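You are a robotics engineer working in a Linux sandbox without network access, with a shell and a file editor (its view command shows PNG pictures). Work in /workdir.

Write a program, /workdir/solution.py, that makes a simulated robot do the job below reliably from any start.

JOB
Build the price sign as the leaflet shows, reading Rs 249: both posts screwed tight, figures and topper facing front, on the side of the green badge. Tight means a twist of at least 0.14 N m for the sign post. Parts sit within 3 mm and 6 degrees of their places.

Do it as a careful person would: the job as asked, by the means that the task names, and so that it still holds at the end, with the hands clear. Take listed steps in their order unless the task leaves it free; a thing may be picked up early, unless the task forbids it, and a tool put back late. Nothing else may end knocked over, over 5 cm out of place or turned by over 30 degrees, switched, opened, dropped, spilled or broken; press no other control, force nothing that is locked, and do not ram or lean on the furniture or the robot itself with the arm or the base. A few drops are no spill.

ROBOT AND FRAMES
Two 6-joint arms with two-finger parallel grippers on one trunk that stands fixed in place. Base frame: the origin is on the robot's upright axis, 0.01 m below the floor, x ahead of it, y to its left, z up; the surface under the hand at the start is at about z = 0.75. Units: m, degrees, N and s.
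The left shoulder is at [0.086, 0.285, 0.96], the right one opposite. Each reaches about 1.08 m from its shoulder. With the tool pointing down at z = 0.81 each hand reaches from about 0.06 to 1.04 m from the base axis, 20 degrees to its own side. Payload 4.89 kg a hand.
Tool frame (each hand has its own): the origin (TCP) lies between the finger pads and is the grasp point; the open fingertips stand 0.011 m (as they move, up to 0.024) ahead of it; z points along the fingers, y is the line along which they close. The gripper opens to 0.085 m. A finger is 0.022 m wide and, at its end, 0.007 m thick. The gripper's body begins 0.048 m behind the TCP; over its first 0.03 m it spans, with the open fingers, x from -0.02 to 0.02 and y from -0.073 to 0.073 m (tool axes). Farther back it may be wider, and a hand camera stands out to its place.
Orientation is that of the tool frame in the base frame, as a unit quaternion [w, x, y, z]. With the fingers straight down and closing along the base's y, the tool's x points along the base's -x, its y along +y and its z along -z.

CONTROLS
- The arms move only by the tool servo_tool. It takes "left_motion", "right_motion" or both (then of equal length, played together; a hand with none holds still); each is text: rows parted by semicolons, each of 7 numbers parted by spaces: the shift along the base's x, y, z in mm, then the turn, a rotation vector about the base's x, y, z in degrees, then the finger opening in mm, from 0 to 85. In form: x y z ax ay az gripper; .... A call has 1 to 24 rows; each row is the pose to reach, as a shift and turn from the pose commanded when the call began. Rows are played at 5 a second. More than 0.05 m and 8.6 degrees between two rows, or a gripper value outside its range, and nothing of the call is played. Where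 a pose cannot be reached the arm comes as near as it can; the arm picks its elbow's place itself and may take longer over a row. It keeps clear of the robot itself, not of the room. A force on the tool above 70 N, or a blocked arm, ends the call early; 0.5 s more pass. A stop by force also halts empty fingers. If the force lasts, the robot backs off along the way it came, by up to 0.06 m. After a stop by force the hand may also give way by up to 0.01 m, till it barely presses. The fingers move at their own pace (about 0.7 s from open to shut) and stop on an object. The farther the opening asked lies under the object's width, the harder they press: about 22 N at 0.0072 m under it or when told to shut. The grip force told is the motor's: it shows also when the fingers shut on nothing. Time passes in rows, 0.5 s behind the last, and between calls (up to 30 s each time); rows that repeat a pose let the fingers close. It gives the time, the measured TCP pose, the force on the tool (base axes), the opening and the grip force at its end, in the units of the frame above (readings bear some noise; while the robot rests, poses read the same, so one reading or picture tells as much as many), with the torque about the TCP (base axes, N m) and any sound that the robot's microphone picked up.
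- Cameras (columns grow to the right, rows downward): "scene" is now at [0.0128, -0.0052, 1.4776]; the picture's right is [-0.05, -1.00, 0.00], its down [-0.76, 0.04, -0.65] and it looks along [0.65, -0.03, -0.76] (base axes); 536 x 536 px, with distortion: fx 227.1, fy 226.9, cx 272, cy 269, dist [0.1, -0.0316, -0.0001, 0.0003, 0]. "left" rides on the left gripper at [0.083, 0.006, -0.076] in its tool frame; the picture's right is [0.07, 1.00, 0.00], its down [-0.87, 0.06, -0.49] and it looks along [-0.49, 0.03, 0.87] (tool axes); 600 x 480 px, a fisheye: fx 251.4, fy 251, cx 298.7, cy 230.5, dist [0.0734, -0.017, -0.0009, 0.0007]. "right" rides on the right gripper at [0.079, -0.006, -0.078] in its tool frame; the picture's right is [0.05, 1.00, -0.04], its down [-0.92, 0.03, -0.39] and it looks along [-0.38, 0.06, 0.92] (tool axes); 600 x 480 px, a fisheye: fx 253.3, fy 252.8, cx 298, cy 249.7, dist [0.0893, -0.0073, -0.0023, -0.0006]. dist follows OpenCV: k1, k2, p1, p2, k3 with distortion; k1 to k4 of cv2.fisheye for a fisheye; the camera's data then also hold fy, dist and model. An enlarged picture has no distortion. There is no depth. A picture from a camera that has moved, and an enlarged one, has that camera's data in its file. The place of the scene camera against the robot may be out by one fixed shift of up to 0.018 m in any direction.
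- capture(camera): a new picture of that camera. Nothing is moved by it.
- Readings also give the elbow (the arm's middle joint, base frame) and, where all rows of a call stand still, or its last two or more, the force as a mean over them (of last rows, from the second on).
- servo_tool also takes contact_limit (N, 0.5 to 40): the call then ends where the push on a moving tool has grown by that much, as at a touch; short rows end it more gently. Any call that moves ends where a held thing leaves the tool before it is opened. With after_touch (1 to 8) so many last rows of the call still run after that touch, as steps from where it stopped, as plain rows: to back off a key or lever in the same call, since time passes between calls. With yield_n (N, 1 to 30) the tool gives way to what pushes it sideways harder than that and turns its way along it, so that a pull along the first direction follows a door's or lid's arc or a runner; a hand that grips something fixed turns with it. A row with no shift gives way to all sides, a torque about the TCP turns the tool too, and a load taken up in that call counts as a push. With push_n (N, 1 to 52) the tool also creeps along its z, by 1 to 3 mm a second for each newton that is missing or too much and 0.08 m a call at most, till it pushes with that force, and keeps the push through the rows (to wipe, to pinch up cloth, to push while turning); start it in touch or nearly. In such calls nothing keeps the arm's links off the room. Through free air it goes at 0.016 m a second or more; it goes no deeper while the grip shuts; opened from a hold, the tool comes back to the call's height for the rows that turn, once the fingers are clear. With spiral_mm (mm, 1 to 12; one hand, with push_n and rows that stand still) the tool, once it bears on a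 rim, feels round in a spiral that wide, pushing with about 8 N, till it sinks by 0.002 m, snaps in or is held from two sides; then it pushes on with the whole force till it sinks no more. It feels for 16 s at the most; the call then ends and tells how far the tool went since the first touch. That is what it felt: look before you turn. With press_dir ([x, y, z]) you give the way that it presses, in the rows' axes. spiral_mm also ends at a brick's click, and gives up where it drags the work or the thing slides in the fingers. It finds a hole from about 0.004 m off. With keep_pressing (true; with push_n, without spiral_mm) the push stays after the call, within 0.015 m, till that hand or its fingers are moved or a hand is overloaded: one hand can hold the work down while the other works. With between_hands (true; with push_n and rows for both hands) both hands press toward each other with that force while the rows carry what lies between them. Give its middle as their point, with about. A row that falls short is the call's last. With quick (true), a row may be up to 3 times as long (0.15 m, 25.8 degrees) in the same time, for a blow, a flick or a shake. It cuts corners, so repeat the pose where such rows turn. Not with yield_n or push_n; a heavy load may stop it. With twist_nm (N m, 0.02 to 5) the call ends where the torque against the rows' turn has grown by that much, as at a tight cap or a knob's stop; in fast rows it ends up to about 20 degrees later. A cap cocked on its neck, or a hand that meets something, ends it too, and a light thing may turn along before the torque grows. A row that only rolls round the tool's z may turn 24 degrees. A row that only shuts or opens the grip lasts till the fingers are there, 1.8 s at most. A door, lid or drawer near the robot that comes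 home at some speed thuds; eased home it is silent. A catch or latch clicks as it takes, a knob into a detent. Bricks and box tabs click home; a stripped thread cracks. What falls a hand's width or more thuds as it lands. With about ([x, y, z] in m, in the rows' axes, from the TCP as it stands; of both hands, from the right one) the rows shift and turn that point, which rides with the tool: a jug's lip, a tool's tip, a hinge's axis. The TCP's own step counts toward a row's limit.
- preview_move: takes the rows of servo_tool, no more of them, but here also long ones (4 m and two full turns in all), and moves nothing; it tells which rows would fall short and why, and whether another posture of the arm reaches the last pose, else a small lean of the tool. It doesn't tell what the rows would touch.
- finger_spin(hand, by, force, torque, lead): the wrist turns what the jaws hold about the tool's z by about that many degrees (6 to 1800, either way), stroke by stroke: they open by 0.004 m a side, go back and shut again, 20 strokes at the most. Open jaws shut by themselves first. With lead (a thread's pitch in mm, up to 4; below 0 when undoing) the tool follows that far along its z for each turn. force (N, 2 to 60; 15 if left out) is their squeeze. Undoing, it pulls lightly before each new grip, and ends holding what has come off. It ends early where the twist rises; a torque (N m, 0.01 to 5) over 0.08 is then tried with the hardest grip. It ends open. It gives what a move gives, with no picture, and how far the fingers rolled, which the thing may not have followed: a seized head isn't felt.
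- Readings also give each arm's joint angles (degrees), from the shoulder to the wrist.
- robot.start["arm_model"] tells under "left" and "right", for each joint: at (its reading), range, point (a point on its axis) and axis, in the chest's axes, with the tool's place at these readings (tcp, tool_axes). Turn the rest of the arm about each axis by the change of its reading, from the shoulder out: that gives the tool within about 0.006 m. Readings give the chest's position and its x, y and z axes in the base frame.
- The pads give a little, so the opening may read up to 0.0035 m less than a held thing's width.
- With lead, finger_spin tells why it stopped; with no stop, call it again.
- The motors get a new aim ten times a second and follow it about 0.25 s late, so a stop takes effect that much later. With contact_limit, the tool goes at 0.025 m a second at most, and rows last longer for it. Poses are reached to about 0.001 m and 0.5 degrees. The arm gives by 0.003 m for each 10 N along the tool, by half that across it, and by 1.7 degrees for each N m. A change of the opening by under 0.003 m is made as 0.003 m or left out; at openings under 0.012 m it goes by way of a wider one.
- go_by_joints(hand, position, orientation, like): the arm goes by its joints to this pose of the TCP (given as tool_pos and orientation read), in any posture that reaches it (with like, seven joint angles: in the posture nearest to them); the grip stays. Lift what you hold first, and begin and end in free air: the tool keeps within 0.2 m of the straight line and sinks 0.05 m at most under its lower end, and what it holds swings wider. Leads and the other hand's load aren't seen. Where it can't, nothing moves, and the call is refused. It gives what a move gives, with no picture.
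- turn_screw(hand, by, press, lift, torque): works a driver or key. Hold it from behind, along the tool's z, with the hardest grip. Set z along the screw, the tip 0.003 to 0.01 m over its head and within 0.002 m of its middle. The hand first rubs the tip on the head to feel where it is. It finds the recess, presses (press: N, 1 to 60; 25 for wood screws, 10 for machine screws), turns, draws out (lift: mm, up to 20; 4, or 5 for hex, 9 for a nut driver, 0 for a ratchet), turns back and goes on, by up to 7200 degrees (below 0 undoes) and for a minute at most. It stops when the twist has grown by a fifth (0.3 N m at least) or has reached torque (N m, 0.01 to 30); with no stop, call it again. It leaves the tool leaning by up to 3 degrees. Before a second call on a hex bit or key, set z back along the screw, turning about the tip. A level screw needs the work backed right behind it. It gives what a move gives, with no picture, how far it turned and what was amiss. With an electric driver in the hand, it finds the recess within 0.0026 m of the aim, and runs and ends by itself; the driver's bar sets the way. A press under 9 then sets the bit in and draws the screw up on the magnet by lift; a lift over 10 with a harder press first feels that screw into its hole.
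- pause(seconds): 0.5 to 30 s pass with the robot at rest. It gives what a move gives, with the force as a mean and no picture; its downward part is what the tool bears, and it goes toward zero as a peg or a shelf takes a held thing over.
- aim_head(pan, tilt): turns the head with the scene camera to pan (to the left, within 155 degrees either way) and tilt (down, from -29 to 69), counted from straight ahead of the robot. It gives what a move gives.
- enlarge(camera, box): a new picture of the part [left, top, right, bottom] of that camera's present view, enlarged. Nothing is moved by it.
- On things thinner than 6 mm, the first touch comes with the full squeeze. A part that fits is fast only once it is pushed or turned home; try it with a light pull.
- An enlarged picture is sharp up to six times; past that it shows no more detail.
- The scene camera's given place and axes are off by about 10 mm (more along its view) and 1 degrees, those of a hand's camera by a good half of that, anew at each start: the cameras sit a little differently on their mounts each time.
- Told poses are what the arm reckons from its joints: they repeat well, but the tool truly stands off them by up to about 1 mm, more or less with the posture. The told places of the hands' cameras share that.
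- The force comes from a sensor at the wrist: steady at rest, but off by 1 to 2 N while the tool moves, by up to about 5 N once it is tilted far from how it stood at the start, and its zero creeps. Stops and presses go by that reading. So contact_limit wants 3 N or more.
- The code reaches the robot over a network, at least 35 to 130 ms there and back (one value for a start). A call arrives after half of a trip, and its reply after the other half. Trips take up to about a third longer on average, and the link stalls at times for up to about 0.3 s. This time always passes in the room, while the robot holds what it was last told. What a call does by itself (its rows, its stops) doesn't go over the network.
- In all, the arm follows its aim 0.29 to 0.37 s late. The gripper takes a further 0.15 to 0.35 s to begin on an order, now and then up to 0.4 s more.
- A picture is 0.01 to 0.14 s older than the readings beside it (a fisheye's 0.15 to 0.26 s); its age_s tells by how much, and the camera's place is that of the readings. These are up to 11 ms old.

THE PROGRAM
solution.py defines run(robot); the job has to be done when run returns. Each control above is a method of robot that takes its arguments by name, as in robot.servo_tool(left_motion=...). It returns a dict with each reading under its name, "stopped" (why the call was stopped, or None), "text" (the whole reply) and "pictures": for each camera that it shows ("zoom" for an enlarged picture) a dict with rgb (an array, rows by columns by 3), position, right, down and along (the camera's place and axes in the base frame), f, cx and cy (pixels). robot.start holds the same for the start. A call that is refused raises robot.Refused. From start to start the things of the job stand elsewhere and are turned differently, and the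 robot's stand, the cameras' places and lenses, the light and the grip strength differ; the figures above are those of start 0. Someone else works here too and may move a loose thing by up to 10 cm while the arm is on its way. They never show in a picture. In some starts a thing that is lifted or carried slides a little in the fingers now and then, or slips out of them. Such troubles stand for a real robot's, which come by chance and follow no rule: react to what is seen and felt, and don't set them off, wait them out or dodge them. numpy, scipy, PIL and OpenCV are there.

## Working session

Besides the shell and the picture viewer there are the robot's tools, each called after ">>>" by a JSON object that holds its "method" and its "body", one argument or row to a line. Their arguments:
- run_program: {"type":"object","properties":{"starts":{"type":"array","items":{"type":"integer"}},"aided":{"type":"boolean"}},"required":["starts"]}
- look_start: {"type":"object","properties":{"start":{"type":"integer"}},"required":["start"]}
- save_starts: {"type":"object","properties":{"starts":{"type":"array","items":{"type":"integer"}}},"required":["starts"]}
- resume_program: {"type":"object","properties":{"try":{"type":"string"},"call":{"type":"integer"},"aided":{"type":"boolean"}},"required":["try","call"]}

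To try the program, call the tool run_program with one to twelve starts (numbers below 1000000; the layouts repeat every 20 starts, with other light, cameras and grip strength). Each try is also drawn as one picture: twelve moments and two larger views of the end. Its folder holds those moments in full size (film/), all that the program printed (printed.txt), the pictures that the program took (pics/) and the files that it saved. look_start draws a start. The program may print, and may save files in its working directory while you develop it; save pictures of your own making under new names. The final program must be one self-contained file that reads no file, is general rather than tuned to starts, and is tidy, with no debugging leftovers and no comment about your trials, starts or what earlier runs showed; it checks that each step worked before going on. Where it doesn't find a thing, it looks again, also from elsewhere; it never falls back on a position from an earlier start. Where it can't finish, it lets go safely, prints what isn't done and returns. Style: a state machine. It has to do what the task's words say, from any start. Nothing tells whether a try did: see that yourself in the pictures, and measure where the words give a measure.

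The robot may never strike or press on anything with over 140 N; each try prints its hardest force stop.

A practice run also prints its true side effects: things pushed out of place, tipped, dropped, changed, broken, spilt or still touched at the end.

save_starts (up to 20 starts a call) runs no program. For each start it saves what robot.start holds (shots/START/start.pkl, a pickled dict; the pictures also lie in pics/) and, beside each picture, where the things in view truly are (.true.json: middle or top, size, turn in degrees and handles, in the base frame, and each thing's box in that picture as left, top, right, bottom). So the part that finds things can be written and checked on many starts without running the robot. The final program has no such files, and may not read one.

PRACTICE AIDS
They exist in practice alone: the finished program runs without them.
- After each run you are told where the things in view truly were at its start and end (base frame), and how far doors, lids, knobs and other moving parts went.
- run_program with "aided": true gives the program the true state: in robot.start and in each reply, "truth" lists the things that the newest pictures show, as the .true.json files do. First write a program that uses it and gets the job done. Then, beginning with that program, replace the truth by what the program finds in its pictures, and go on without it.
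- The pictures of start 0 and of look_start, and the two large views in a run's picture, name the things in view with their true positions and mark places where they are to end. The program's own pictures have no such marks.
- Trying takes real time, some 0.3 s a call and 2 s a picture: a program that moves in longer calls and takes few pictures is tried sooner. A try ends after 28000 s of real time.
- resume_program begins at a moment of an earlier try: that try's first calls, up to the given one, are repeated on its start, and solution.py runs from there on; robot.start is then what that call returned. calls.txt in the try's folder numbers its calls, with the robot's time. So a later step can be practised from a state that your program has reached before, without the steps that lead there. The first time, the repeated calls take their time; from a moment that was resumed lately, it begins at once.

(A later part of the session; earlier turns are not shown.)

```bash
cd /workdir && ls && wc -l src/*.py && ls dev
```

```text
dev
keep
pics
runs
shots
solution.py
src
start0
view
   99 src/10_geometry.py
  246 src/20_shapes.py
  275 src/30_vision.py
  207 src/35_search.py
  120 src/37_scene.py
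  227 src/40_arm.py
  116 src/45_plan.py
  168 src/47_hands.py
  480 src/50_job.py
 1938 total
base0.py
base1.py
build.sh
collect.py
collect2.py
drop.py
drops.py
ed.py
fx0.pkl
fx1.pkl
geo1.py
geo2.py
geo3.py
geo4.py
geo5.py
ins.py
log.py
mont.py
off.py
showcrop.py
showfit.py
slides.py
t1.py
t2.py
t3.py
t4.py
t5.py
t6.py
t7.py
t8.py
t9.py
tab.py
trace.py
tw.py
v0.py
```

```bash
cd /workdir && cat src/10_geometry.py src/20_shapes.py
```

```text
import enum
import functools
import itertools
from collections import namedtuple

import cv2
import numpy as np
from scipy import ndimage
from scipy.optimize import least_squares
from scipy.spatial.transform import Rotation

# ----------------------------------------------------------------------------
# Poses. Lengths are in mm, angles in degrees, poses are 4 x 4 matrices.
# ----------------------------------------------------------------------------

X, Y, Z = np.eye(3)


def shift(*xyz):
    pose = np.eye(4)
    pose[:3, 3] = np.ravel(xyz)
    return pose


def turn(rotation_vector):
    pose = np.eye(4)
    pose[:3, :3] = cv2.Rodrigues(np.radians(np.array(rotation_vector, float)))[0]
    return pose


def inverse(pose):
    return np.linalg.inv(pose)


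def apply(pose, points):
    return np.asarray(points, float) @ pose[:3, :3].T + pose[:3, 3]


def place(pose):
    return pose[:3, 3].copy()


def unit(vectors):
    return vectors / (np.linalg.norm(vectors, axis=-1, keepdims=True) + 1e-12)


def pose_from(at, z, roughly_x):
    z = unit(np.array(z, float))
    y = unit(np.cross(z, roughly_x))
    pose = shift(at)
    pose[:3, :3] = np.array([np.cross(y, z), y, z]).T
    return pose


def wrap(angle, period=360.0):
    return (angle + period / 2) % period - period / 2


def bearing(vector):
    return float(np.degrees(np.arctan2(vector[1], vector[0])))


def heading(pose):
    return bearing(pose[:3, 0])


def lean(pose):
    """Angle between the pose's z axis and the upright."""
    return float(np.degrees(np.arccos(np.clip(pose[2, 2], -1, 1))))


def rotation_between(start, end):
    return Rotation.from_matrix(end[:3, :3] @ start[:3, :3].T).as_rotvec(degrees=True)


def angle_between(start, end):
    return float(np.linalg.norm(rotation_between(start, end)))


def distance(a, b):
    return float(np.linalg.norm(np.asarray(a) - np.asarray(b)))


def nudged(pose, offsets):
    """The pose shifted by offsets[:3] and turned in place by offsets[3:6]."""
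    at = place(pose)
    return shift(at + offsets[:3]) @ turn(offsets[3:6]) @ shift(-at) @ pose


def block(centre, half):
    """The corners of a box."""
    return np.add(centre, list(itertools.product(*[(-size, size) for size in half])))


def block_round(points, margin):
    """The corners of an upright box that holds the points with a margin to its sides."""
    return block((points.min(0) + points.max(0)) / 2, np.ptp(points, axis=0) / 2 + (margin, margin, 0))


# ----------------------------------------------------------------------------
# Shapes of the kit's parts and of the gripper.
# ----------------------------------------------------------------------------

def spaced(start, end, step):
    count = max(2, int(distance(start, end) / step))
    return start + np.outer((np.arange(count) + 0.5) / count, np.subtract(end, start))


def stacked(groups, columns):
    return [np.vstack([np.zeros((0, 3))] + [np.broadcast_to(g[i], g[0].shape) for g in groups])
            for i in range(columns)]


class Shape:
    """A solid made of boxes and upright rods, with rings and lines that show on it.

    boxes: (x0, x1, y0, y1, z0, z1); rods: (x, y, z0, z1, radius); rings: (x, y, z, radius);
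    lines: (x0, y0, z0, x1, y1, z1). colour names the channel in which the solid stands out:
    "yellow" and "red" all over, "light" with its upper faces, None in none.
    """

    def __init__(self, boxes=(), rods=(), rings=(), lines=(), bevel=0.0, colour=None, scale=1.0):
        self.boxes = scale * np.reshape(boxes, (-1, 3, 2))
        self.rods = scale * np.reshape(rods, (-1, 5))
        self.bevel, self.colour = scale * bevel, colour
        self.hulls = np.vstack([self.boxes] + [[[(x - r, x + r), (y - r, y + r), (z0, z1)]]
                                               for x, y, z0, z1, r in self.rods])
        self.low, self.high = self.hulls[:, :, 0].min(0), self.hulls[:, :, 1].max(0)
        self.middle = (self.low + self.high) / 2
        self.corners = np.array(list(itertools.product(*zip(self.low, self.high))))
        self.edges, self.skins = None, {}
        marks = [(spaced(a, b, 2.0), unit(b - a)) for a, b in scale * np.reshape(lines, (-1, 2, 3))]
        for x, y, z, radius in scale * np.reshape(rings, (-1, 4)):
            angles = np.linspace(0, 2 * np.pi, 24, endpoint=False)
            spokes = np.outer(np.cos(angles), X) + np.outer(np.sin(angles), Y)
            marks.append(((x, y, z) + radius * spokes, np.cross(Z, spokes)))
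        self.marks = stacked(marks, 2)

    @property
    def plate(self):
        """The box that holds all the boxes."""
        return np.c_[self.boxes.min((0, 2)), self.boxes.max((0, 2))]

    def box_edges(self):
        """Points on the boxes' free edges, with the edge's direction and its two faces' normals."""
        if self.edges is None:
            axes, groups = np.eye(3), []
            for box, k, a, b in itertools.product(self.boxes, range(3), (0, 1), (0, 1)):
                i, j = (k + 1) % 3, (k + 2) % 3
                base = box[i, a] * axes[i] + box[j, b] * axes[j]
                step = np.clip(np.ptp(box[k]) / 8, 1.0, 4.0)
                points = spaced(base + (box[k, 0] + self.bevel) * axes[k],
                                base + (box[k, 1] - self.bevel) * axes[k], step)
                groups.append((points, axes[k], (2 * a - 1) * axes[i], (2 * b - 1) * axes[j]))
            points, along, first, second = stacked(groups, 4)
            free = np.minimum(self.clearance(points + 0.3 * first - 0.1 * second),
                              self.clearance(points + 0.3 * second - 0.1 * first)) > 0
            self.edges = points[free], along[free], first[free], second[free]
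        return self.edges

    def outline(self, eye, up):
        """Visible edge points, their directions, and the way in which the colour falls (or zero)."""
        points, along, first, second = self.box_edges()
        sees_first = np.sum(first * (eye - points), 1, keepdims=True) > 0
        sees_second = np.sum(second * (eye - points), 1, keepdims=True) > 0
        first_up = sees_first & (first @ up > 0.8)[:, None]
        second_up = sees_second & (second @ up > 0.8)[:, None]
        rim = sees_first != sees_second
        outward = unit(np.cross(along, points - eye))
        outward *= np.sign(np.sum(outward * (first + second), 1, keepdims=True))
        points = points + self.bevel * (np.where(rim, outward, unit(first + second)) - first - second)
        if self.colour == "light":
            shown, falls = rim | first_up | second_up, first_up * second + second_up * first
        elif self.colour:
            shown, falls = rim, outward
        else:
            shown, falls = rim & (first_up | second_up), 0 * outward
        shown = shown[:, 0]
        groups = [(points[shown], along[shown], falls[shown]), (*self.marks, 0 * Z)]
        over_its_shadow = abs(up[2]) < 0.3
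        for x, y, z0, z1, radius in self.rods[self.rods[:, 3] - self.rods[:, 2] > 5]:
            towards = (eye - (x, y, 0)) * (1, 1, 0)
            cosine = min(1.0, radius / (np.linalg.norm(towards) + 1e-9))
            for sine in np.sqrt(1 - cosine ** 2) * np.array([-1, 1]):
                side = cosine * unit(towards) + sine * np.cross(Z, unit(towards))
                line = spaced((x, y, z0 + 1) + radius * side, (x, y, z1 - 1) + radius * side, 2.0)
                groups.append((line, Z, side * bool(self.colour or over_its_shadow)))
        points, along, falls = stacked(groups, 3)
        end_on = np.abs(np.sum(along * unit(points - eye), 1)) > 0.98
        shown = ~self.hides(eye, points) & ~end_on
        return points[shown], along[shown], falls[shown]

    def hides(self, eye, points, margin=0.0):
        """Which of the points lie behind the solid, seen from the eye."""
        rays = points - eye + 1e-9
        margin -= 0.3 * self.bevel + 0.2
        reach = (self.boxes + (-margin, margin) - eye[:, None]) / rays[:, None, :, None]
        enter, leave = reach.min(3).max(2), reach.max(3).min(2)
        hidden = ((enter < leave) & (enter < 1) & (enter > 0)).any(1)
        for x, y, z0, z1, radius in self.rods:
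            start, flat = eye[:2] - (x, y), rays[:, :2]
            square = np.sum(flat ** 2, 1)
            nearest = -(flat @ start) / square
            half = np.sqrt(np.maximum(nearest ** 2 - (start @ start - (radius + margin) ** 2) / square, 0))
            ends = (np.array([z0 - margin, z1 + margin]) - eye[2]) / rays[:, 2:]
            enter, leave = np.maximum(nearest - half, ends.min(1)), np.minimum(nearest + half, ends.max(1))
            hidden |= (enter < leave) & (enter < 1) & (enter > 0)
        return hidden

    def clearance(self, points):
        """Distance of each point from the solid; below zero inside it."""
        gaps = [np.abs(points - box.mean(1)) - np.ptp(box, axis=1) / 2 for box in self.boxes]
        gaps += [np.c_[np.linalg.norm(points[:, :2] - (x, y), axis=1) - radius,
                       np.abs(points[:, 2] - (z0 + z1) / 2) - (z1 - z0) / 2]
                 for x, y, z0, z1, radius in self.rods]
        return np.min([np.linalg.norm(np.maximum(gap, 0), axis=1) + np.minimum(gap.max(1), 0)
                       for gap in gaps], axis=0)

    def skin(self, step):
        """Points all over the boxes that hold the solid."""
        if step not in self.skins:
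            grids = [np.stack(np.meshgrid(*[np.linspace(a, b, int(np.ceil((b - a) / step)) + 1) for a, b in box]), -1)
                     for box in self.hulls]
            self.skins[step] = np.vstack([grid[(grid[..., None] == box).any((3, 4))]
                                          for grid, box in zip(grids, self.hulls)])
        return self.skins[step]


class Thing:
    """A shape at a pose. support is the share of its outline that the last pictures confirmed."""

    def __init__(self, kind, shape, pose):
        self.kind, self.shape, self.pose = kind, shape, pose
        self.support = 0.0
        self.label = None

    @property
    def middle(self):
        return apply(self.pose, self.shape.middle)

    @property
    def corners(self):
        return apply(self.pose, self.shape.corners)

    @property
    def bottom(self):
        return apply(self.pose, self.shape.skin(500.0))[:, 2].min()

    @property
    def top(self):
        return self.corners[:, 2].max()

    @property
    def stands(self):
        return lean(self.pose) < 20

    def twin_at(self, pose):
        return Thing(self.kind, self.shape, pose)

    def turned_over(self, axis):
        """A twin in the same place, half a turn round one of its own axes."""
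        middle = self.shape.plate.mean(1)
        return self.twin_at(self.pose @ shift(middle) @ turn(180 * axis) @ shift(-middle))

    def levelled(self):
        """A twin in the same place, with its most nearly level face quite level."""
        normal = self.pose[:3, np.abs(self.pose[2, :3]).argmax()]
        tilt = turn(np.degrees(np.sign(normal[2]) * np.cross(normal, Z)))
        return self.twin_at(shift(self.middle) @ tilt @ shift(-self.middle) @ self.pose)

    def clearance(self, points):
        return self.shape.clearance(apply(inverse(self.pose), points))

    def least_clearance(self, points, most=30.0):
        points = apply(inverse(self.pose), points)
        near = np.all((points > self.shape.low - most) & (points < self.shape.high + most), axis=1)
        return self.shape.clearance(points[near]).min(initial=most)

    def hides(self, eye, points, margin):
        back = inverse(self.pose)
        return self.shape.hides(apply(back, eye), apply(back, points), margin)


# The kit's proportions; its true size is measured on the foot.
FOOT_TOP, BADGE_TOP, STUD_TOP, STUD_X = 14.0, 14.3, 26.0, 55.0
BADGE = np.array([(-39.9, -41.2, BADGE_TOP), (39.9, -41.2, BADGE_TOP),
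                  (39.9, -23.2, BADGE_TOP), (-39.9, -23.2, BADGE_TOP)])
POST_SHOULDER, POST_TOP, THREAD_LENGTH, THREAD_PITCH = 70.0, 82.0, 3.75, 1.25
FRAME_TOP, SLOT_FLOOR, SLOT_PITCH, HOLE_X, HOLE_DEPTH = 58.0, 16.0, 45.5, 102.0, 14.0
TILE_TOP, TOPPER_TOP = 66.0, 84.0
FINGER_WIDTH = 22.0
BOARD_THICKNESS, BOARD_BACK, HOLDER_TOP = 12.0, 150.0, 11.0


def kit_shapes(scale):
    dividers = SLOT_PITCH * np.arange(-2, 3)
    frame = [(-111, 111, -9, 9, 0, SLOT_FLOOR), (-111, -93.2, -9, 9, SLOT_FLOOR, FRAME_TOP),
             (93.2, 111, -9, 9, SLOT_FLOOR, FRAME_TOP), (-93.2, 93.2, 3, 6.4, SLOT_FLOOR, FRAME_TOP),
             (-93.2, 93.2, -5.8, -3.1, SLOT_FLOOR, 22.5)]
    frame += [(x - 1.5, x + 1.5, -3.1, 3, SLOT_FLOOR, 57.5) for x in dividers]
    frame += [(max(x - 4.3, -92.5), min(x + 4.3, 92.5), -5.8, -3.1, 22.5, 56) for x in dividers]
    return {
        "foot": Shape([(-100, 100, -42.5, 42.5, 0, FOOT_TOP)],
                      [(x, 0, FOOT_TOP, STUD_TOP - 1, 3.8) for x in (-STUD_X, STUD_X)],
                      [(x, 0, STUD_TOP, 3) for x in (-STUD_X, STUD_X)],
                      np.hstack([BADGE, np.roll(BADGE, 1, 0)]), bevel=2.5, scale=scale),
        "post": Shape(rods=[(0, 0, 0, 21.3, 12.9), (0, 0, 21.3, 23.5, 10.5), (0, 0, 25.6, POST_SHOULDER, 8),
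                            (0, 0, 21.3, 26, 8), (0, 0, POST_SHOULDER, 80, 4.5), (0, 0, 79, POST_TOP, 3.3)],
                      rings=[(0, 0, 0.3, 12.9), (0, 0, 14, 12.9), (0, 0, 21.3, 12.9), (0, 0, 25.6, 8),
                             (0, 0, POST_SHOULDER, 8), (0, 0, POST_TOP, 3.3)], scale=scale),
        "frame": Shape(frame, rings=[(x, 0, FRAME_TOP, 4.6) for x in (-HOLE_X, HOLE_X)],
                       bevel=0.4, colour="light", scale=scale),
        "tile": Shape([(-21, 21, -2.5, 2.5, 0, TILE_TOP)], bevel=0.7, colour="yellow", scale=scale),
        "topper": Shape([(-111, 111, -4, 4, 42.5, TOPPER_TOP)],
                        [(x, 0, 0, 42.5, 4) for x in (-HOLE_X, HOLE_X)], bevel=1.3, colour="red", scale=scale),
    }


def lying_post(shape, level, propped=0.0):
    """The pose of a post that lies on a level, with its top or its base propped up by so many degrees."""
    post = Thing("post", shape, turn((95.8 - propped) * X))
    return shift((level - post.bottom) * Z) @ post.pose


def fingertip(opening):
    """How far the fingertips stand ahead of the TCP."""
    return float(np.interp(opening, (0, 25, 40, 55, 70, 85), (24.2, 24.0, 22.8, 20.3, 16.5, 11.0)))


@functools.lru_cache(50)
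def gripper_shape(opening, camera_place):
    half, tip = opening / 2, fingertip(opening)
    knuckle, elbow = half + 31, 62 + opening / 8
    side = [(11, half, half + 7, tip - 7, tip), (11, half, half + 13.5, tip - 34, tip - 7),
            (14, half, half + 14, tip - 44, tip - 34), (19, half, half + 15, -50, tip - 44),
            (8, half, knuckle, tip - 53, tip - 44), (8, half, (knuckle + elbow) / 2, -48, tip - 53),
            (8, 30, elbow, -95, -48)]
    boxes = [(-x, x, *sorted((sign * y0, sign * y1)), z0, z1)
             for x, y0, y1, z0, z1 in side for sign in (-1, 1)]
    x, y, z = camera_place
    boxes += [(-20, 20, -40, 40, -98, -48), (-40, 40, -40, 40, -200, -98),
              (x - 22, x + 22, y - 20, y + 20, z - 42, z - 3)]
    return Shape(boxes)
```

```bash
cd /workdir && cat src/30_vision.py src/35_search.py
```

```text
# ----------------------------------------------------------------------------
# Seeing: pictures, edge fits and searches.
# ----------------------------------------------------------------------------

def camera_pose(picture):
    pose = shift(1000 * np.asarray(picture["position"]))
    axes = np.array([picture["right"], picture["down"], picture["along"]]).T
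    pose[:3, :3] = Rotation.from_matrix(axes).as_matrix()
    return pose


def zoom_box(lens, pose, points):
    """The square of a camera's plain picture that holds the points."""
    rays = apply(inverse(pose), points)
    angle = np.minimum(np.arctan2(np.linalg.norm(rays[:, :2], axis=1), rays[:, 2]), 1.0)
    radius = angle if lens.get("model") == "fisheye" else np.tan(angle)
    k1, k2 = lens.get("dist", (0, 0))[:2]
    radius = radius * (1 + k1 * radius ** 2 + k2 * radius ** 4)
    pixels = (lens["cx"], lens["cy"]) + lens["f"] * radius[:, None] * unit(rays[:, :2])
    size = np.array(lens["rgb"].shape[1::-1])
    half = np.clip(np.ptp(pixels, axis=0).max() / 2 + 5, size.max() / 12, size.min() / 2)
    middle = np.clip((pixels.min(0) + pixels.max(0)) / 2, half, size - half)
    return [int(v) for v in (*(middle - half), *(middle + half))]


def channel(rgb, name):
    red, green, blue = np.moveaxis(rgb, -1, 0)
    if name == "yellow":
        return (np.minimum(red, green) - blue) / (np.maximum(red, green) + 10)
    if name == "red":
        return (red - np.maximum(green, blue)) / (red + 10)
    if name == "green":
        return (green - np.maximum(red, blue)) / (green + 10)
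    if name == "brown":
        return (red - blue) / (red + blue + 10)
    return np.log((red + green + blue) / 3 + 10)


class View:
    """An enlarged picture with its camera's pose, and the grippers that stood in its way."""

    def __init__(self, picture, pose, blockers=()):
        self.rgb = cv2.GaussianBlur(picture["rgb"].astype(np.float32), (0, 0), 0.8)
        self.f = picture["f"]
        self.centre = np.array([picture["cx"], picture["cy"]]) - 0.5
        self.told, self.pose, self.blockers = camera_pose(picture), pose, list(blockers)
        self.grain = float(np.median(np.linalg.norm(np.diff(self.rgb[::4], axis=1), axis=2)))

    @property
    def eye(self):
        return place(self.pose)

    def project(self, points, pose=None):
        rays = apply(inverse(self.pose if pose is None else pose), points)
        return self.f * rays[..., :2] / np.maximum(rays[..., 2:], 1.0) + self.centre

    def on_level(self, pixels, height):
        rays = np.c_[(pixels - self.centre) / self.f, np.ones(len(pixels))] @ self.pose[:3, :3].T
        return self.eye + rays * ((height - self.eye[2]) / np.minimum(rays[:, 2:], -1e-3))

    def sample(self, pixels):
        pixels = pixels.astype(np.float32)
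        return cv2.remap(self.rgb, pixels[..., 0], pixels[..., 1], cv2.INTER_LINEAR,
                         borderMode=cv2.BORDER_REPLICATE)

    def shows(self, points, others=()):
        """Which points lie in the picture, with no gripper or other thing before them."""
        pixels = self.project(points)
        shown = np.all((pixels > 4) & (pixels < np.array(self.rgb.shape[1::-1]) - 5), axis=1)
        for things, margin in ((self.blockers, 1.0), (others, 0.5)):
            for thing in things:
                shown[shown] = ~thing.hides(self.eye, points[shown], margin)
        return shown

    def covered_by(self, things):
        """The pixels that the things take up, with a margin."""
        covered = np.zeros(self.rgb.shape[:2], np.uint8)
        for thing in things:
            for hull in thing.shape.hulls + (-1.5, 1.5):
                corners = apply(thing.pose, list(itertools.product(*hull)))
                if np.min((corners - self.eye) @ self.pose[:3, 2]) > 10:
                    cv2.fillConvexPoly(covered, cv2.convexHull(self.project(corners).astype(np.int32)), 1)
        return covered > 0


class Edges:
    """The picture's edges that lie nearest to a shape's outline, within a reach in mm."""

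    def __init__(self, view, camera, shape, pose, reach, others=()):
        back = inverse(pose)
        points, along, falls = shape.outline(apply(back, place(camera)), unit(back[:3, 2]))
        shown = view.shows(apply(pose, points), others)
        self.points, along, falls = points[shown], along[shown], falls[shown]
        self.pixels = self.normals = np.zeros((0, 2))
        self.found = self.close = np.zeros(0, bool)
        self.per_mm = view.f / apply(inverse(camera) @ pose, shape.middle)[2].clip(50)
        self.reach = float(np.clip(reach * self.per_mm, 2.5, 40))
        if not shown.any():
            return
        pixels = view.project(apply(pose, self.points), camera)
        tangents = unit(view.project(apply(pose, self.points + 0.2 * along), camera) - pixels)
        self.normals = tangents[:, ::-1] * (-1, 1)
        falls = view.project(apply(pose, self.points + 0.2 * falls), camera) - pixels
        sign = np.sign(np.sum(falls * self.normals, 1, keepdims=True))
        steps = np.arange(-int(2 * self.reach) - 3, int(2 * self.reach) + 4) / 2
        across = pixels[:, None] + steps[:, None] * self.normals[:, None]
        profile = np.mean([view.sample(across + k * tangents[:, None]) for k in range(-2, 3)], axis=0)
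        slope = np.linalg.norm(profile[:, 2:] - profile[:, :-2], axis=2)
        before, here, after = slope[:, 1:-3], slope[:, 2:-2], slope[:, 3:-1]
        tone = channel(profile, shape.colour)
        fall = sign * (tone[:, :-6] - tone[:, 6:])
        least = 0.6 + 1.5 * view.grain
        peaks = (here >= before) & (here > after) & (here > least) & ((sign == 0) | (fall > 0.04))
        steps = steps[3:-3]
        merit = peaks * np.sqrt(here) * np.exp(-(steps / self.reach) ** 2)
        best = np.arange(len(merit)), merit.argmax(1)
        curve = np.minimum(before[best] - 2 * here[best] + after[best], -1e-6)
        offsets = steps[best[1]] + np.clip(0.25 * (before[best] - after[best]) / curve, -0.5, 0.5)
        self.pixels = pixels + offsets[:, None] * self.normals
        self.found = peaks.any(1)
        self.close = self.found & (np.abs(offsets) < max(1.0, 0.35 * self.per_mm))

    def misfit(self, view, camera, pose):
        gaps = view.project(apply(pose, self.points), camera) - self.pixels
        return np.sum(gaps * self.normals, 1)[self.found]


def fit_edges(views, shapes, layout, spread, reaches, others=()):
    """Finds the offsets at which the shapes' outlines lie on the pictures' edges.

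    layout(offsets) gives the shapes' poses and the cameras' poses; spread is how far each offset
    is expected to go. Returns the offsets and, for each shape, the share of its outline confirmed.
    """
    spread = np.array(spread, float)
    free = np.flatnonzero(spread)
    offsets = np.zeros(len(spread))

    def match(reach):
        poses, cameras = layout(offsets)
        things = [Thing("", shape, pose) for shape, pose in zip(shapes, poses)]
        return {(i, j): Edges(view, cameras[j], shape, poses[i], reach,
                              [*others, *things[:i], *things[i + 1:]])
                for i, shape in enumerate(shapes) for j, view in enumerate(views)}

    def misfit(edges, at):
        poses, cameras = layout(at)
        return np.concatenate([e.misfit(views[j], cameras[j], poses[i]) / (0.25 * e.reach)
                               for (i, j), e in edges.items()])

    for reach in reaches:
        edges = match(reach)
        gaps = misfit(edges, offsets)
        slopes = np.array([(misfit(edges, offsets + 1e-3 * spread * (np.arange(len(spread)) == k)) - gaps) / 1e-3
                           for k in free]).T
        step = np.zeros(len(free))
        for softness in (16, 4, 1, 1, 1, 1):
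            weighted = slopes.T * (0.3 / (1 + (gaps + slopes @ step) ** 2 / softness))
            step = np.linalg.solve(weighted @ slopes + np.eye(len(free)),
                                   -weighted @ gaps - offsets[free] / spread[free])
        offsets[free] += step * spread[free]
    edges = match(reaches[-1])
    close = [np.concatenate([edges[i, j].close for j in range(len(views))]) for i in range(len(shapes))]
    return offsets, [hits.sum() / max(len(hits), 20) for hits in close]


def settle(thing, views, spread, others=(), axes=None, restarts=0):
    """Moves the thing to where the pictures show it.

    spread is how far it may be off, along and about the given axes (else upright ones at its middle).
    A poor fit is tried anew from poses round about.
    """
    axes = shift(thing.middle) if axes is None else axes
    held = inverse(axes) @ thing.pose
    best, thing.support = np.zeros(6), -1.0
    for jolt in [np.zeros(6), *np.random.default_rng(0).uniform(-1, 1, (restarts, 6))]:
        def layout(offsets, start=best + jolt * spread):
            return [axes @ nudged(np.eye(4), start + offsets) @ held], [view.pose for view in views]

        offsets, (support,) = fit_edges(views, [thing.shape], layout, spread, (3, 2, 1, 0.7), others)
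        if support > thing.support + 0.01:
            best = best + jolt * spread + offsets
            thing.pose, thing.support = layout(offsets)[0][0], support
        if thing.support > 0.75:
            break
    return thing


def settle_slid(part, views, axes, others):
    """Like settle, for a part that may have slid far along the axes' z, and swung about their y."""
    held, best = inverse(axes) @ part.pose, part.twin_at(part.pose)
    swings = range(-42, 43, 3 if part.shape.high[0] > 50 else 7)
    for swing, across in itertools.product(sorted(swings, key=abs), (0, -6, 6)):
        for along in range(0, 41, 4):
            twin = part.twin_at(axes @ shift(across, 0, along) @ turn(swing * Y) @ held)
            if settle(twin, views, (3, 0.7, 3, 0.4, 4, 0.5), others, axes).support > best.support + 0.01:
                best = twin
        if best.support > (0.48 if part.kind == "frame" else 0.65):
            break
    tipped = settle(part.twin_at(best.pose), views, (2, 1, 2, 3, 2, 1), others, axes, restarts=10)
    best = tipped if tipped.support > best.support + 0.07 else best
    part.pose, part.support = best.pose, best.support


def settle_together(part, axes, spread, carriers, views, others):
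    """Fits a part and what it goes on, as one body, to two hands' views; the second may be a little off.

    Returns the share of the carriers' outline that is confirmed.
    """
    middle = shift(part.middle)

    def layout(offsets):
        slide = axes @ nudged(np.eye(4), offsets[:6]) @ inverse(axes)
        move = middle @ nudged(np.eye(4), offsets[6:12]) @ inverse(middle)
        return ([slide @ part.pose] + [move @ carrier.pose for carrier in carriers],
                [views[0].pose, shift(offsets[12:]) @ views[1].pose])

    things = [part, *carriers]
    offsets, supports = fit_edges(views, [thing.shape for thing in things], layout,
                                  (*spread, 1.5, 1.5, 0.5, 0.2, 0.1, 0.7, 0.7, 0.7, 0.7),
                                  (2.5, 2, 1.5, 1, 0.7, 0.5), others)
    for thing, pose, support in zip(things, layout(offsets)[0], supports):
        thing.pose, thing.support = pose, support
    views[1].pose = shift(offsets[12:]) @ views[1].pose
    return np.mean(supports[1:] or [1.0])


def find_badge(view, height):
    """The foot's rough pose with the badge's corners in the picture, for both ways round.

    The likelier way, with the dark foot behind the badge, comes first. Empty if no badge shows.
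    """
    green = channel(view.rgb, "green")
    behind = np.array([[(x, y, 0) for x in range(-35, 36, 10)] for y in (30, 40, 50)])
    for level in (0.08, 0.14, 0.2, 0.03):
        patches = cv2.morphologyEx((green > level).astype(np.uint8), cv2.MORPH_OPEN, np.ones((3, 3)))
        outlines = cv2.findContours(patches, cv2.RETR_EXTERNAL, cv2.CHAIN_APPROX_NONE)[0]
        for outline in sorted(outlines, key=cv2.contourArea, reverse=True)[:8]:
            flat = view.on_level(outline[:, 0], height)[:, :2].astype(np.float32)
            middle, (length, width), angle = cv2.minAreaRect(flat)
            if length < width:
                length, width, angle = width, length, angle + 90
            if 64 < length < 95 and 10 < width < 26 and cv2.contourArea(flat) > 0.75 * length * width:
                corners = np.sign(BADGE - BADGE.mean(0)) * (length / 2, width / 2, 0)
                badges = sorted((shift(*middle, height) @ turn((angle + flip) * Z) for flip in (0, 180)),
                                key=lambda badge: np.median(view.sample(view.project(apply(badge, behind)))))
                return [(badge @ shift(-BADGE.mean(0)), view.project(apply(badge, corners))) for badge in badges]
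    return []


def calibrate(views, corners, rough_foot):
    """From views of the foot: its pose as this arm reckons, the camera's mount error, the kit's scale."""
    spread = np.array([20, 20, 20, 0.15, 0.15, 5, 5, 5, 5, 0.6, 0.6, 0.6, 0.05])

    def unpack(values):
        return rough_foot @ nudged(np.eye(4), values[:6]), nudged(np.eye(4), values[6:12]), 1 + values[12]

    def layout(values):
        foot, mount_error, scale = unpack(values)
        return [np.diag([scale, scale, scale, 1])], [inverse(foot) @ view.told @ mount_error for view in views]

    def corner_misfit(values):
        (pose,), cameras = layout(values)
        return np.concatenate([(view.project(apply(pose, BADGE), camera) - seen).ravel()
                               for view, camera, seen in zip(views, cameras, corners)] + [values / spread])

    start = least_squares(corner_misfit, np.zeros(13), x_scale=spread, loss="soft_l1", f_scale=2).x
    for view, camera in zip(views, layout(start)[1]):
        for blocker in view.blockers:
            blocker.pose = camera @ inverse(view.pose) @ blocker.pose
        view.pose = camera
    rest, (support,) = fit_edges(views, [kit_shapes(1.0)["foot"]], lambda rest: layout(start + rest),
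                                 spread, (3, 3, 2, 1.5, 1, 0.7, 0.7))
    return (*unpack(start + rest), support)


class Ground:
    """Views of a patch of the work surface, less the known things, laid flat with one pixel to the mm."""

    def __init__(self, views, centre, half, known):
        self.views, self.corner, self.size = views, np.array(centre[:2]) - half, 2 * half
        self.pictures = [view.rgb.copy() for view in views]
        self.fields = {}
        self.leave_out(known)

    def leave_out(self, things):
        for view, picture in zip(self.views, self.pictures):
            picture[view.covered_by(things)] = np.nan
        if things:
            self.fields = {}

    def laid_flat(self, pictures, height):
        square = self.size * np.array([(0.4, 0.4), (0.6, 0.4), (0.6, 0.6), (0.4, 0.6)], np.float32)
        for view, picture in zip(self.views, pictures):
            pixels = view.project(np.c_[self.corner + square, np.full(4, height)]).astype(np.float32)
            yield cv2.warpPerspective(picture, cv2.getPerspectiveTransform(pixels, square),
                                      (self.size, self.size), borderValue=(np.nan,) * 3)

    def field(self, height):
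        """The direction of the edges on which the views agree, as cosine and sine of twice its angle."""
        if height not in self.fields:
            each = []
            for view, flat in zip(self.views, self.laid_flat(self.pictures, height)):
                down, across = np.gradient(flat, axis=(0, 1))
                xx, yy, xy = (np.sum(a * b, 2) for a, b in ((across, across), (down, down), (across, down)))
                each.append(np.array([yy - xx, -2 * xy]) / (xx + yy + (2 + 3 * view.grain) ** 2))
            self.fields[height] = (np.nansum(each, 0) / np.isfinite(each).sum(0).clip(2)).astype(np.float32)
        return self.fields[height]

    def likely_poses(self, shape, resting, count):
        """The poses at which the shape's outline from above best matches the edges, each after its score."""
        resting = shift(-apply(resting, shape.middle) * (1, 1, 0)) @ resting
        points, along, _ = shape.outline(apply(inverse(resting), 3000 * Z), resting[2, :3])
        some = slice(None, None, len(points) // 60 + 1)
        points, along = apply(resting, points[some]), along[some] @ resting[:3, :3].T
        radius = int(np.linalg.norm(points[:, :2], axis=1).max()) + 2
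        heights = 4 * np.round(points[:, 2] / 4)
        fields = {height: np.pad(self.field(height), ((0,), (radius,), (radius,))) for height in set(heights)}
        period = 180 if len(shape.boxes) and lean(resting) < 1 else 360
        best = np.zeros((self.size // 2,) * 2, np.float32)
        headings = np.zeros_like(best)
        for angle in np.arange(0, period, np.degrees(2.5 / radius) if radius > 16 else period):
            spots = np.round(apply(turn(angle * Z), points)).astype(int) + radius
            twice = 2 * (np.arctan2(along[:, 1], along[:, 0]) + np.radians(angle)).astype(np.float32)
            score = np.zeros_like(best)
            for (x, y, _), height, cosine, sine in zip(spots, heights, np.cos(twice), np.sin(twice)):
                part = fields[height][:, y:y + self.size:2, x:x + self.size:2]
                score += cosine * part[0] + sine * part[1]
            headings[score > best] = angle
            best = np.maximum(best, score)
        best /= len(points)
        peaks = np.argwhere((best == ndimage.maximum_filter(best, 7)) & (best > 0.22))
        return [(best[y, x], shift(*(self.corner + (2 * x, 2 * y)), 0) @ turn(headings[y, x] * Z) @ resting)
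                for y, x in sorted(peaks, key=lambda peak: -best[tuple(peak)])[:count]]

    def spots(self, mask, step, height):
        spots = self.corner + step * np.argwhere(mask[::step, ::step])[:, ::-1]
        return np.c_[spots, np.full(len(spots), height)]

    def holders(self):
        """Points on top of the board's wooden pegs, racks and sockets."""
        brown = [channel(flat, "brown") for flat in self.laid_flat([view.rgb for view in self.views], HOLDER_TOP - 2)]
        votes = np.array([cv2.morphologyEx(np.nan_to_num(tone, nan=-1), cv2.MORPH_TOPHAT, np.ones((31, 31))) > 0.1
                          for tone in brown])
        hidden = np.isnan([flat[..., 0] for flat in self.laid_flat(self.pictures, HOLDER_TOP - 2)])
        wooden = (votes | hidden).all(0) & (votes.sum(0) > 1)
        return self.spots(ndimage.binary_opening(wooden, np.ones((4, 4))), 2, HOLDER_TOP)

    def board(self):
        """Points just under the top of the board, which is greyer than the table."""
        brown = np.fmin.reduce(channel(np.array(list(self.laid_flat(self.pictures, 0))), "brown"))
        board, table = np.nanpercentile(brown, (5, 90))
        grey = (brown < (board + table) / 2) & (table - board > 0.06)
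        return self.spots(ndimage.binary_opening(ndimage.binary_closing(grey), np.ones((7, 7))), 4, -2.5)


def find_leaflet(view):
    """A list with the white leaflet that leans back behind the board, found by its lower edge; empty if there is none."""
    table = np.stack(np.meshgrid(np.arange(-400, 400, 2), BOARD_BACK + np.arange(0, 170, 2), -BOARD_THICKNESS), -1)[:, :, 0]
    light = channel(view.sample(view.project(table)), "light")
    white = ndimage.binary_opening(light > np.percentile(light, (30, 97)).mean(), np.ones((3, 3)))
    edge = table[white.argmax(0), np.arange(table.shape[1])][white.any(0)]
    if len(edge) < 100:
        return []
    dx, dy, x, y = cv2.fitLine(edge[:, :2].astype(np.float32), cv2.DIST_L1, 0, 0.01, 0.01).ravel()
    pose = shift(x, y, -BOARD_THICKNESS) @ turn(wrap(bearing((dx, dy)), 180) * Z)
    along, off, _ = apply(inverse(pose), edge).T
    along = along[np.abs(off) < 25]
    return [Thing("leaflet", Shape([(along.min(), along.max(), 0, 40, 0, 340)], colour="light"), pose @ turn(-33 * X))]


class Silhouettes:
    """The patches of a plate's colour that no known thing accounts for. They tell its pose, however it fell."""

    def __init__(self, views, shape, known):
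        self.views, self.patches, self.bare, self.to_rim = views, [], [], []
        self.middle, self.half = shape.plate.mean(1), np.ptp(shape.plate, axis=1) / 2
        for view in views:
            tone = channel(view.rgb, shape.colour)
            usual, most = np.percentile(tone, (50, 99.9))
            patches = tone > usual + max(0.15, (0.45 if shape.colour == "light" else 0.6) * (most - usual))
            patches = ndimage.binary_fill_holes(ndimage.binary_closing(patches, iterations=3))
            patches &= ~view.covered_by([thing for thing in known if thing.shape.colour == shape.colour])
            bare = ~patches & ~view.covered_by([thing for thing in known + view.blockers if thing.kind != "foot"])
            self.patches.append(patches)
            self.bare.append(np.pad(bare[4:-4, 4:-4], 4))
            self.to_rim.append(ndimage.distance_transform_edt(~(patches & ndimage.binary_dilation(self.bare[-1]))))

    @staticmethod
    def pixels(view, points):
        pixels = (view.project(points) + 0.5).clip(0, np.subtract(view.rgb.shape[1::-1], 1)).astype(int)
        return pixels[..., 1], pixels[..., 0]

    def lumps(self, low, high):
        """Groups of points between two corners that show in the colour twice or more, and never as bare ground."""
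        points = np.stack(np.meshgrid(*map(np.arange, low, high, (4, 4, 4))), -1)
        votes = 0
        for view, patches, bare in zip(self.views, self.patches, self.bare):
            votes += (patches - 100 * bare)[self.pixels(view, points)]
        groups = ndimage.label(ndimage.binary_dilation(votes > 1))[0][votes > 1]
        sizes = np.bincount(groups)
        return [points[votes > 1][groups == group] for group in np.argsort(-sizes)[:4] if sizes[group] > 40]

    def misfit(self, middles, axes, reach):
        """For plates at many poses, how far their rims are from those of the patches, in shares of the reach."""
        outward = np.repeat([X, -X, Z, -Z], 8, 0)
        rim = (outward + np.cross(outward, Y) * np.tile(np.linspace(-0.9, 0.9, 8), 4)[:, None]) * self.half
        total = 0.0
        for view, patches, bare, to_rim in zip(self.views, self.patches, self.bare, self.to_rim):
            eyes = (view.eye - middles)[:, None] @ axes
            face = np.sign(eyes[..., 1] * np.sum((rim - eyes) * outward, 2))
            at = self.pixels(view, middles[:, None] + (rim + face[..., None] * self.half * Y) @ axes.swapaxes(1, 2))
            gaps = to_rim[at] * ((middles - view.eye) @ view.pose[:3, 2:3]).clip(100) / view.f / reach
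            total += np.minimum(gaps, 0.75 + 0.25 * patches[at] + 0.75 * bare[at]).mean(1)
        return total

    def likely_pose(self, lump, random):
        """The pose in the lump that best matches the patches. Poses are thrown at random and then improved."""
        axes = Rotation.from_quat(random.normal(size=(12000, 4))).as_matrix()
        middles = random.choice(lump, 12000) + np.sum(axes * self.half * random.uniform(-1, 1, (12000, 1, 3)) ** 3, 2)
        for reach, count in ((16, 400), (10, 150), (6, 60), (4, 20), (2.5, 8), (2.5, 1)):
            best = np.argsort(self.misfit(middles, axes, reach))[:count]
            for _ in range(10):
                jolts = reach * random.normal(size=(10 * count, 6)) * np.tile(np.linspace(0, 0.5, 10), count)[:, None]
                turns = Rotation.from_rotvec(jolts[:, 3:] / self.half[[2, 0, 0]]).as_matrix()
                middles, axes = middles[best].repeat(10, 0) + jolts[:, :3], axes[best].repeat(10, 0) @ turns
                best = 10 * np.arange(count) + self.misfit(middles, axes, reach).reshape(-1, 10).argmin(1)
            middles, axes = middles[best], axes[best]
        return pose_from(middles[0], axes[0, :, 2], axes[0, :, 0]) @ shift(-self.middle)


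# The strokes of the tiles' figures, as x and y from the tile's top left corner.
FIGURES = {
    "Rs": [(8, 43, 8, 23, 13, 23, 16, 27, 13, 32, 10, 32, 19, 43), (33, 30, 28, 29, 26, 32, 33, 39, 31, 43, 25, 42)],
    "2": [(12, 18, 16, 15, 21, 14, 27, 17, 29, 24, 26, 32, 13, 50, 31, 50)],
    "4": [(26, 52, 26, 14, 10, 39, 33, 39)],
    "5": [(29, 14, 17, 14, 17, 28, 22, 28, 28, 32, 30, 39, 27, 47, 20, 50, 12, 47)],
    "7": [(11, 14, 30, 14, 15, 51)],
    "9": [(16, 51, 28, 36, 31, 26, 28, 17, 21, 14, 14, 17, 11, 25, 14, 33, 21, 36, 27, 35)],
}


def front_face(thing, views, others, size):
    """A plate's front laid flat from the view that shows it best, and where it shows; None if none does."""
    (x0, x1), (front, _), (z0, z1) = thing.shape.boxes[0]
    across, down = np.meshgrid(np.linspace(x0, x1, size[0]), np.linspace(z1, z0, size[1]))
    points = apply(thing.pose, np.stack([across, np.full_like(across, front), down], -1))
    best, best_merit = None, 0.0
    for view in views:
        squareness = -thing.pose[:3, 1] @ unit(view.eye - points.mean((0, 1)))
        if squareness > 0.25:
            shown = view.shows(points.reshape(-1, 3), others).reshape(across.shape)
            if shown.mean() > 0.5 and squareness * shown.mean() ** 2 > best_merit:
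                best, best_merit = (view.sample(view.project(points)), shown), squareness * shown.mean() ** 2
    return best


def read_front(thing, views, others):
    """How sure it is what a tile's or the topper's front says, and what: "" if blank, None if unclear."""
    face = front_face(thing, views, others, (43, 67) if thing.kind == "tile" else (222, 42))
    if face is None:
        return 0.0, None
    rgb, shown = face
    if thing.kind == "topper":
        green = rgb[8:-8, 20:-20, 1][shown[8:-8, 20:-20]]
        letters = np.mean(green > 1.5 * np.percentile(green, 30) + 8)
        return (1.0, "offer") if letters > 0.15 else (0.5, "") if letters < 0.05 else (0.0, None)
    light = rgb[..., :2].sum(2)
    ink = 1 - light / cv2.morphologyEx(light, cv2.MORPH_CLOSE, np.ones((15, 15))).clip(1)
    ink, shown = ink[6:51, 4:-4], shown[6:51, 4:-4]
    if np.sum((ink > 0.2)[:32] & shown[:32]) < 0.02 * shown[:32].sum():
        return 0.5, ""
    likeness = {}
    for label, strokes in FIGURES.items():
        figure = cv2.polylines(np.zeros((67, 43), np.uint8), [np.reshape(stroke, (-1, 2)) for stroke in strokes],
                               False, 1, 4 // len(strokes))
        figure = cv2.GaussianBlur(figure.astype(np.float32), (0, 0), 1.2)
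        likeness[label] = max(np.corrcoef(ink[shown], figure[6 + y:51 + y, 4 + x:x - 4][shown])[0, 1]
                              for x, y in itertools.product(range(-2, 3), range(-3, 4)))
    second, first = sorted(likeness, key=likeness.get)[-2:]
    return (likeness[first], first) if likeness[first] > max(0.65, likeness[second] + 0.05) else (0.0, None)
```

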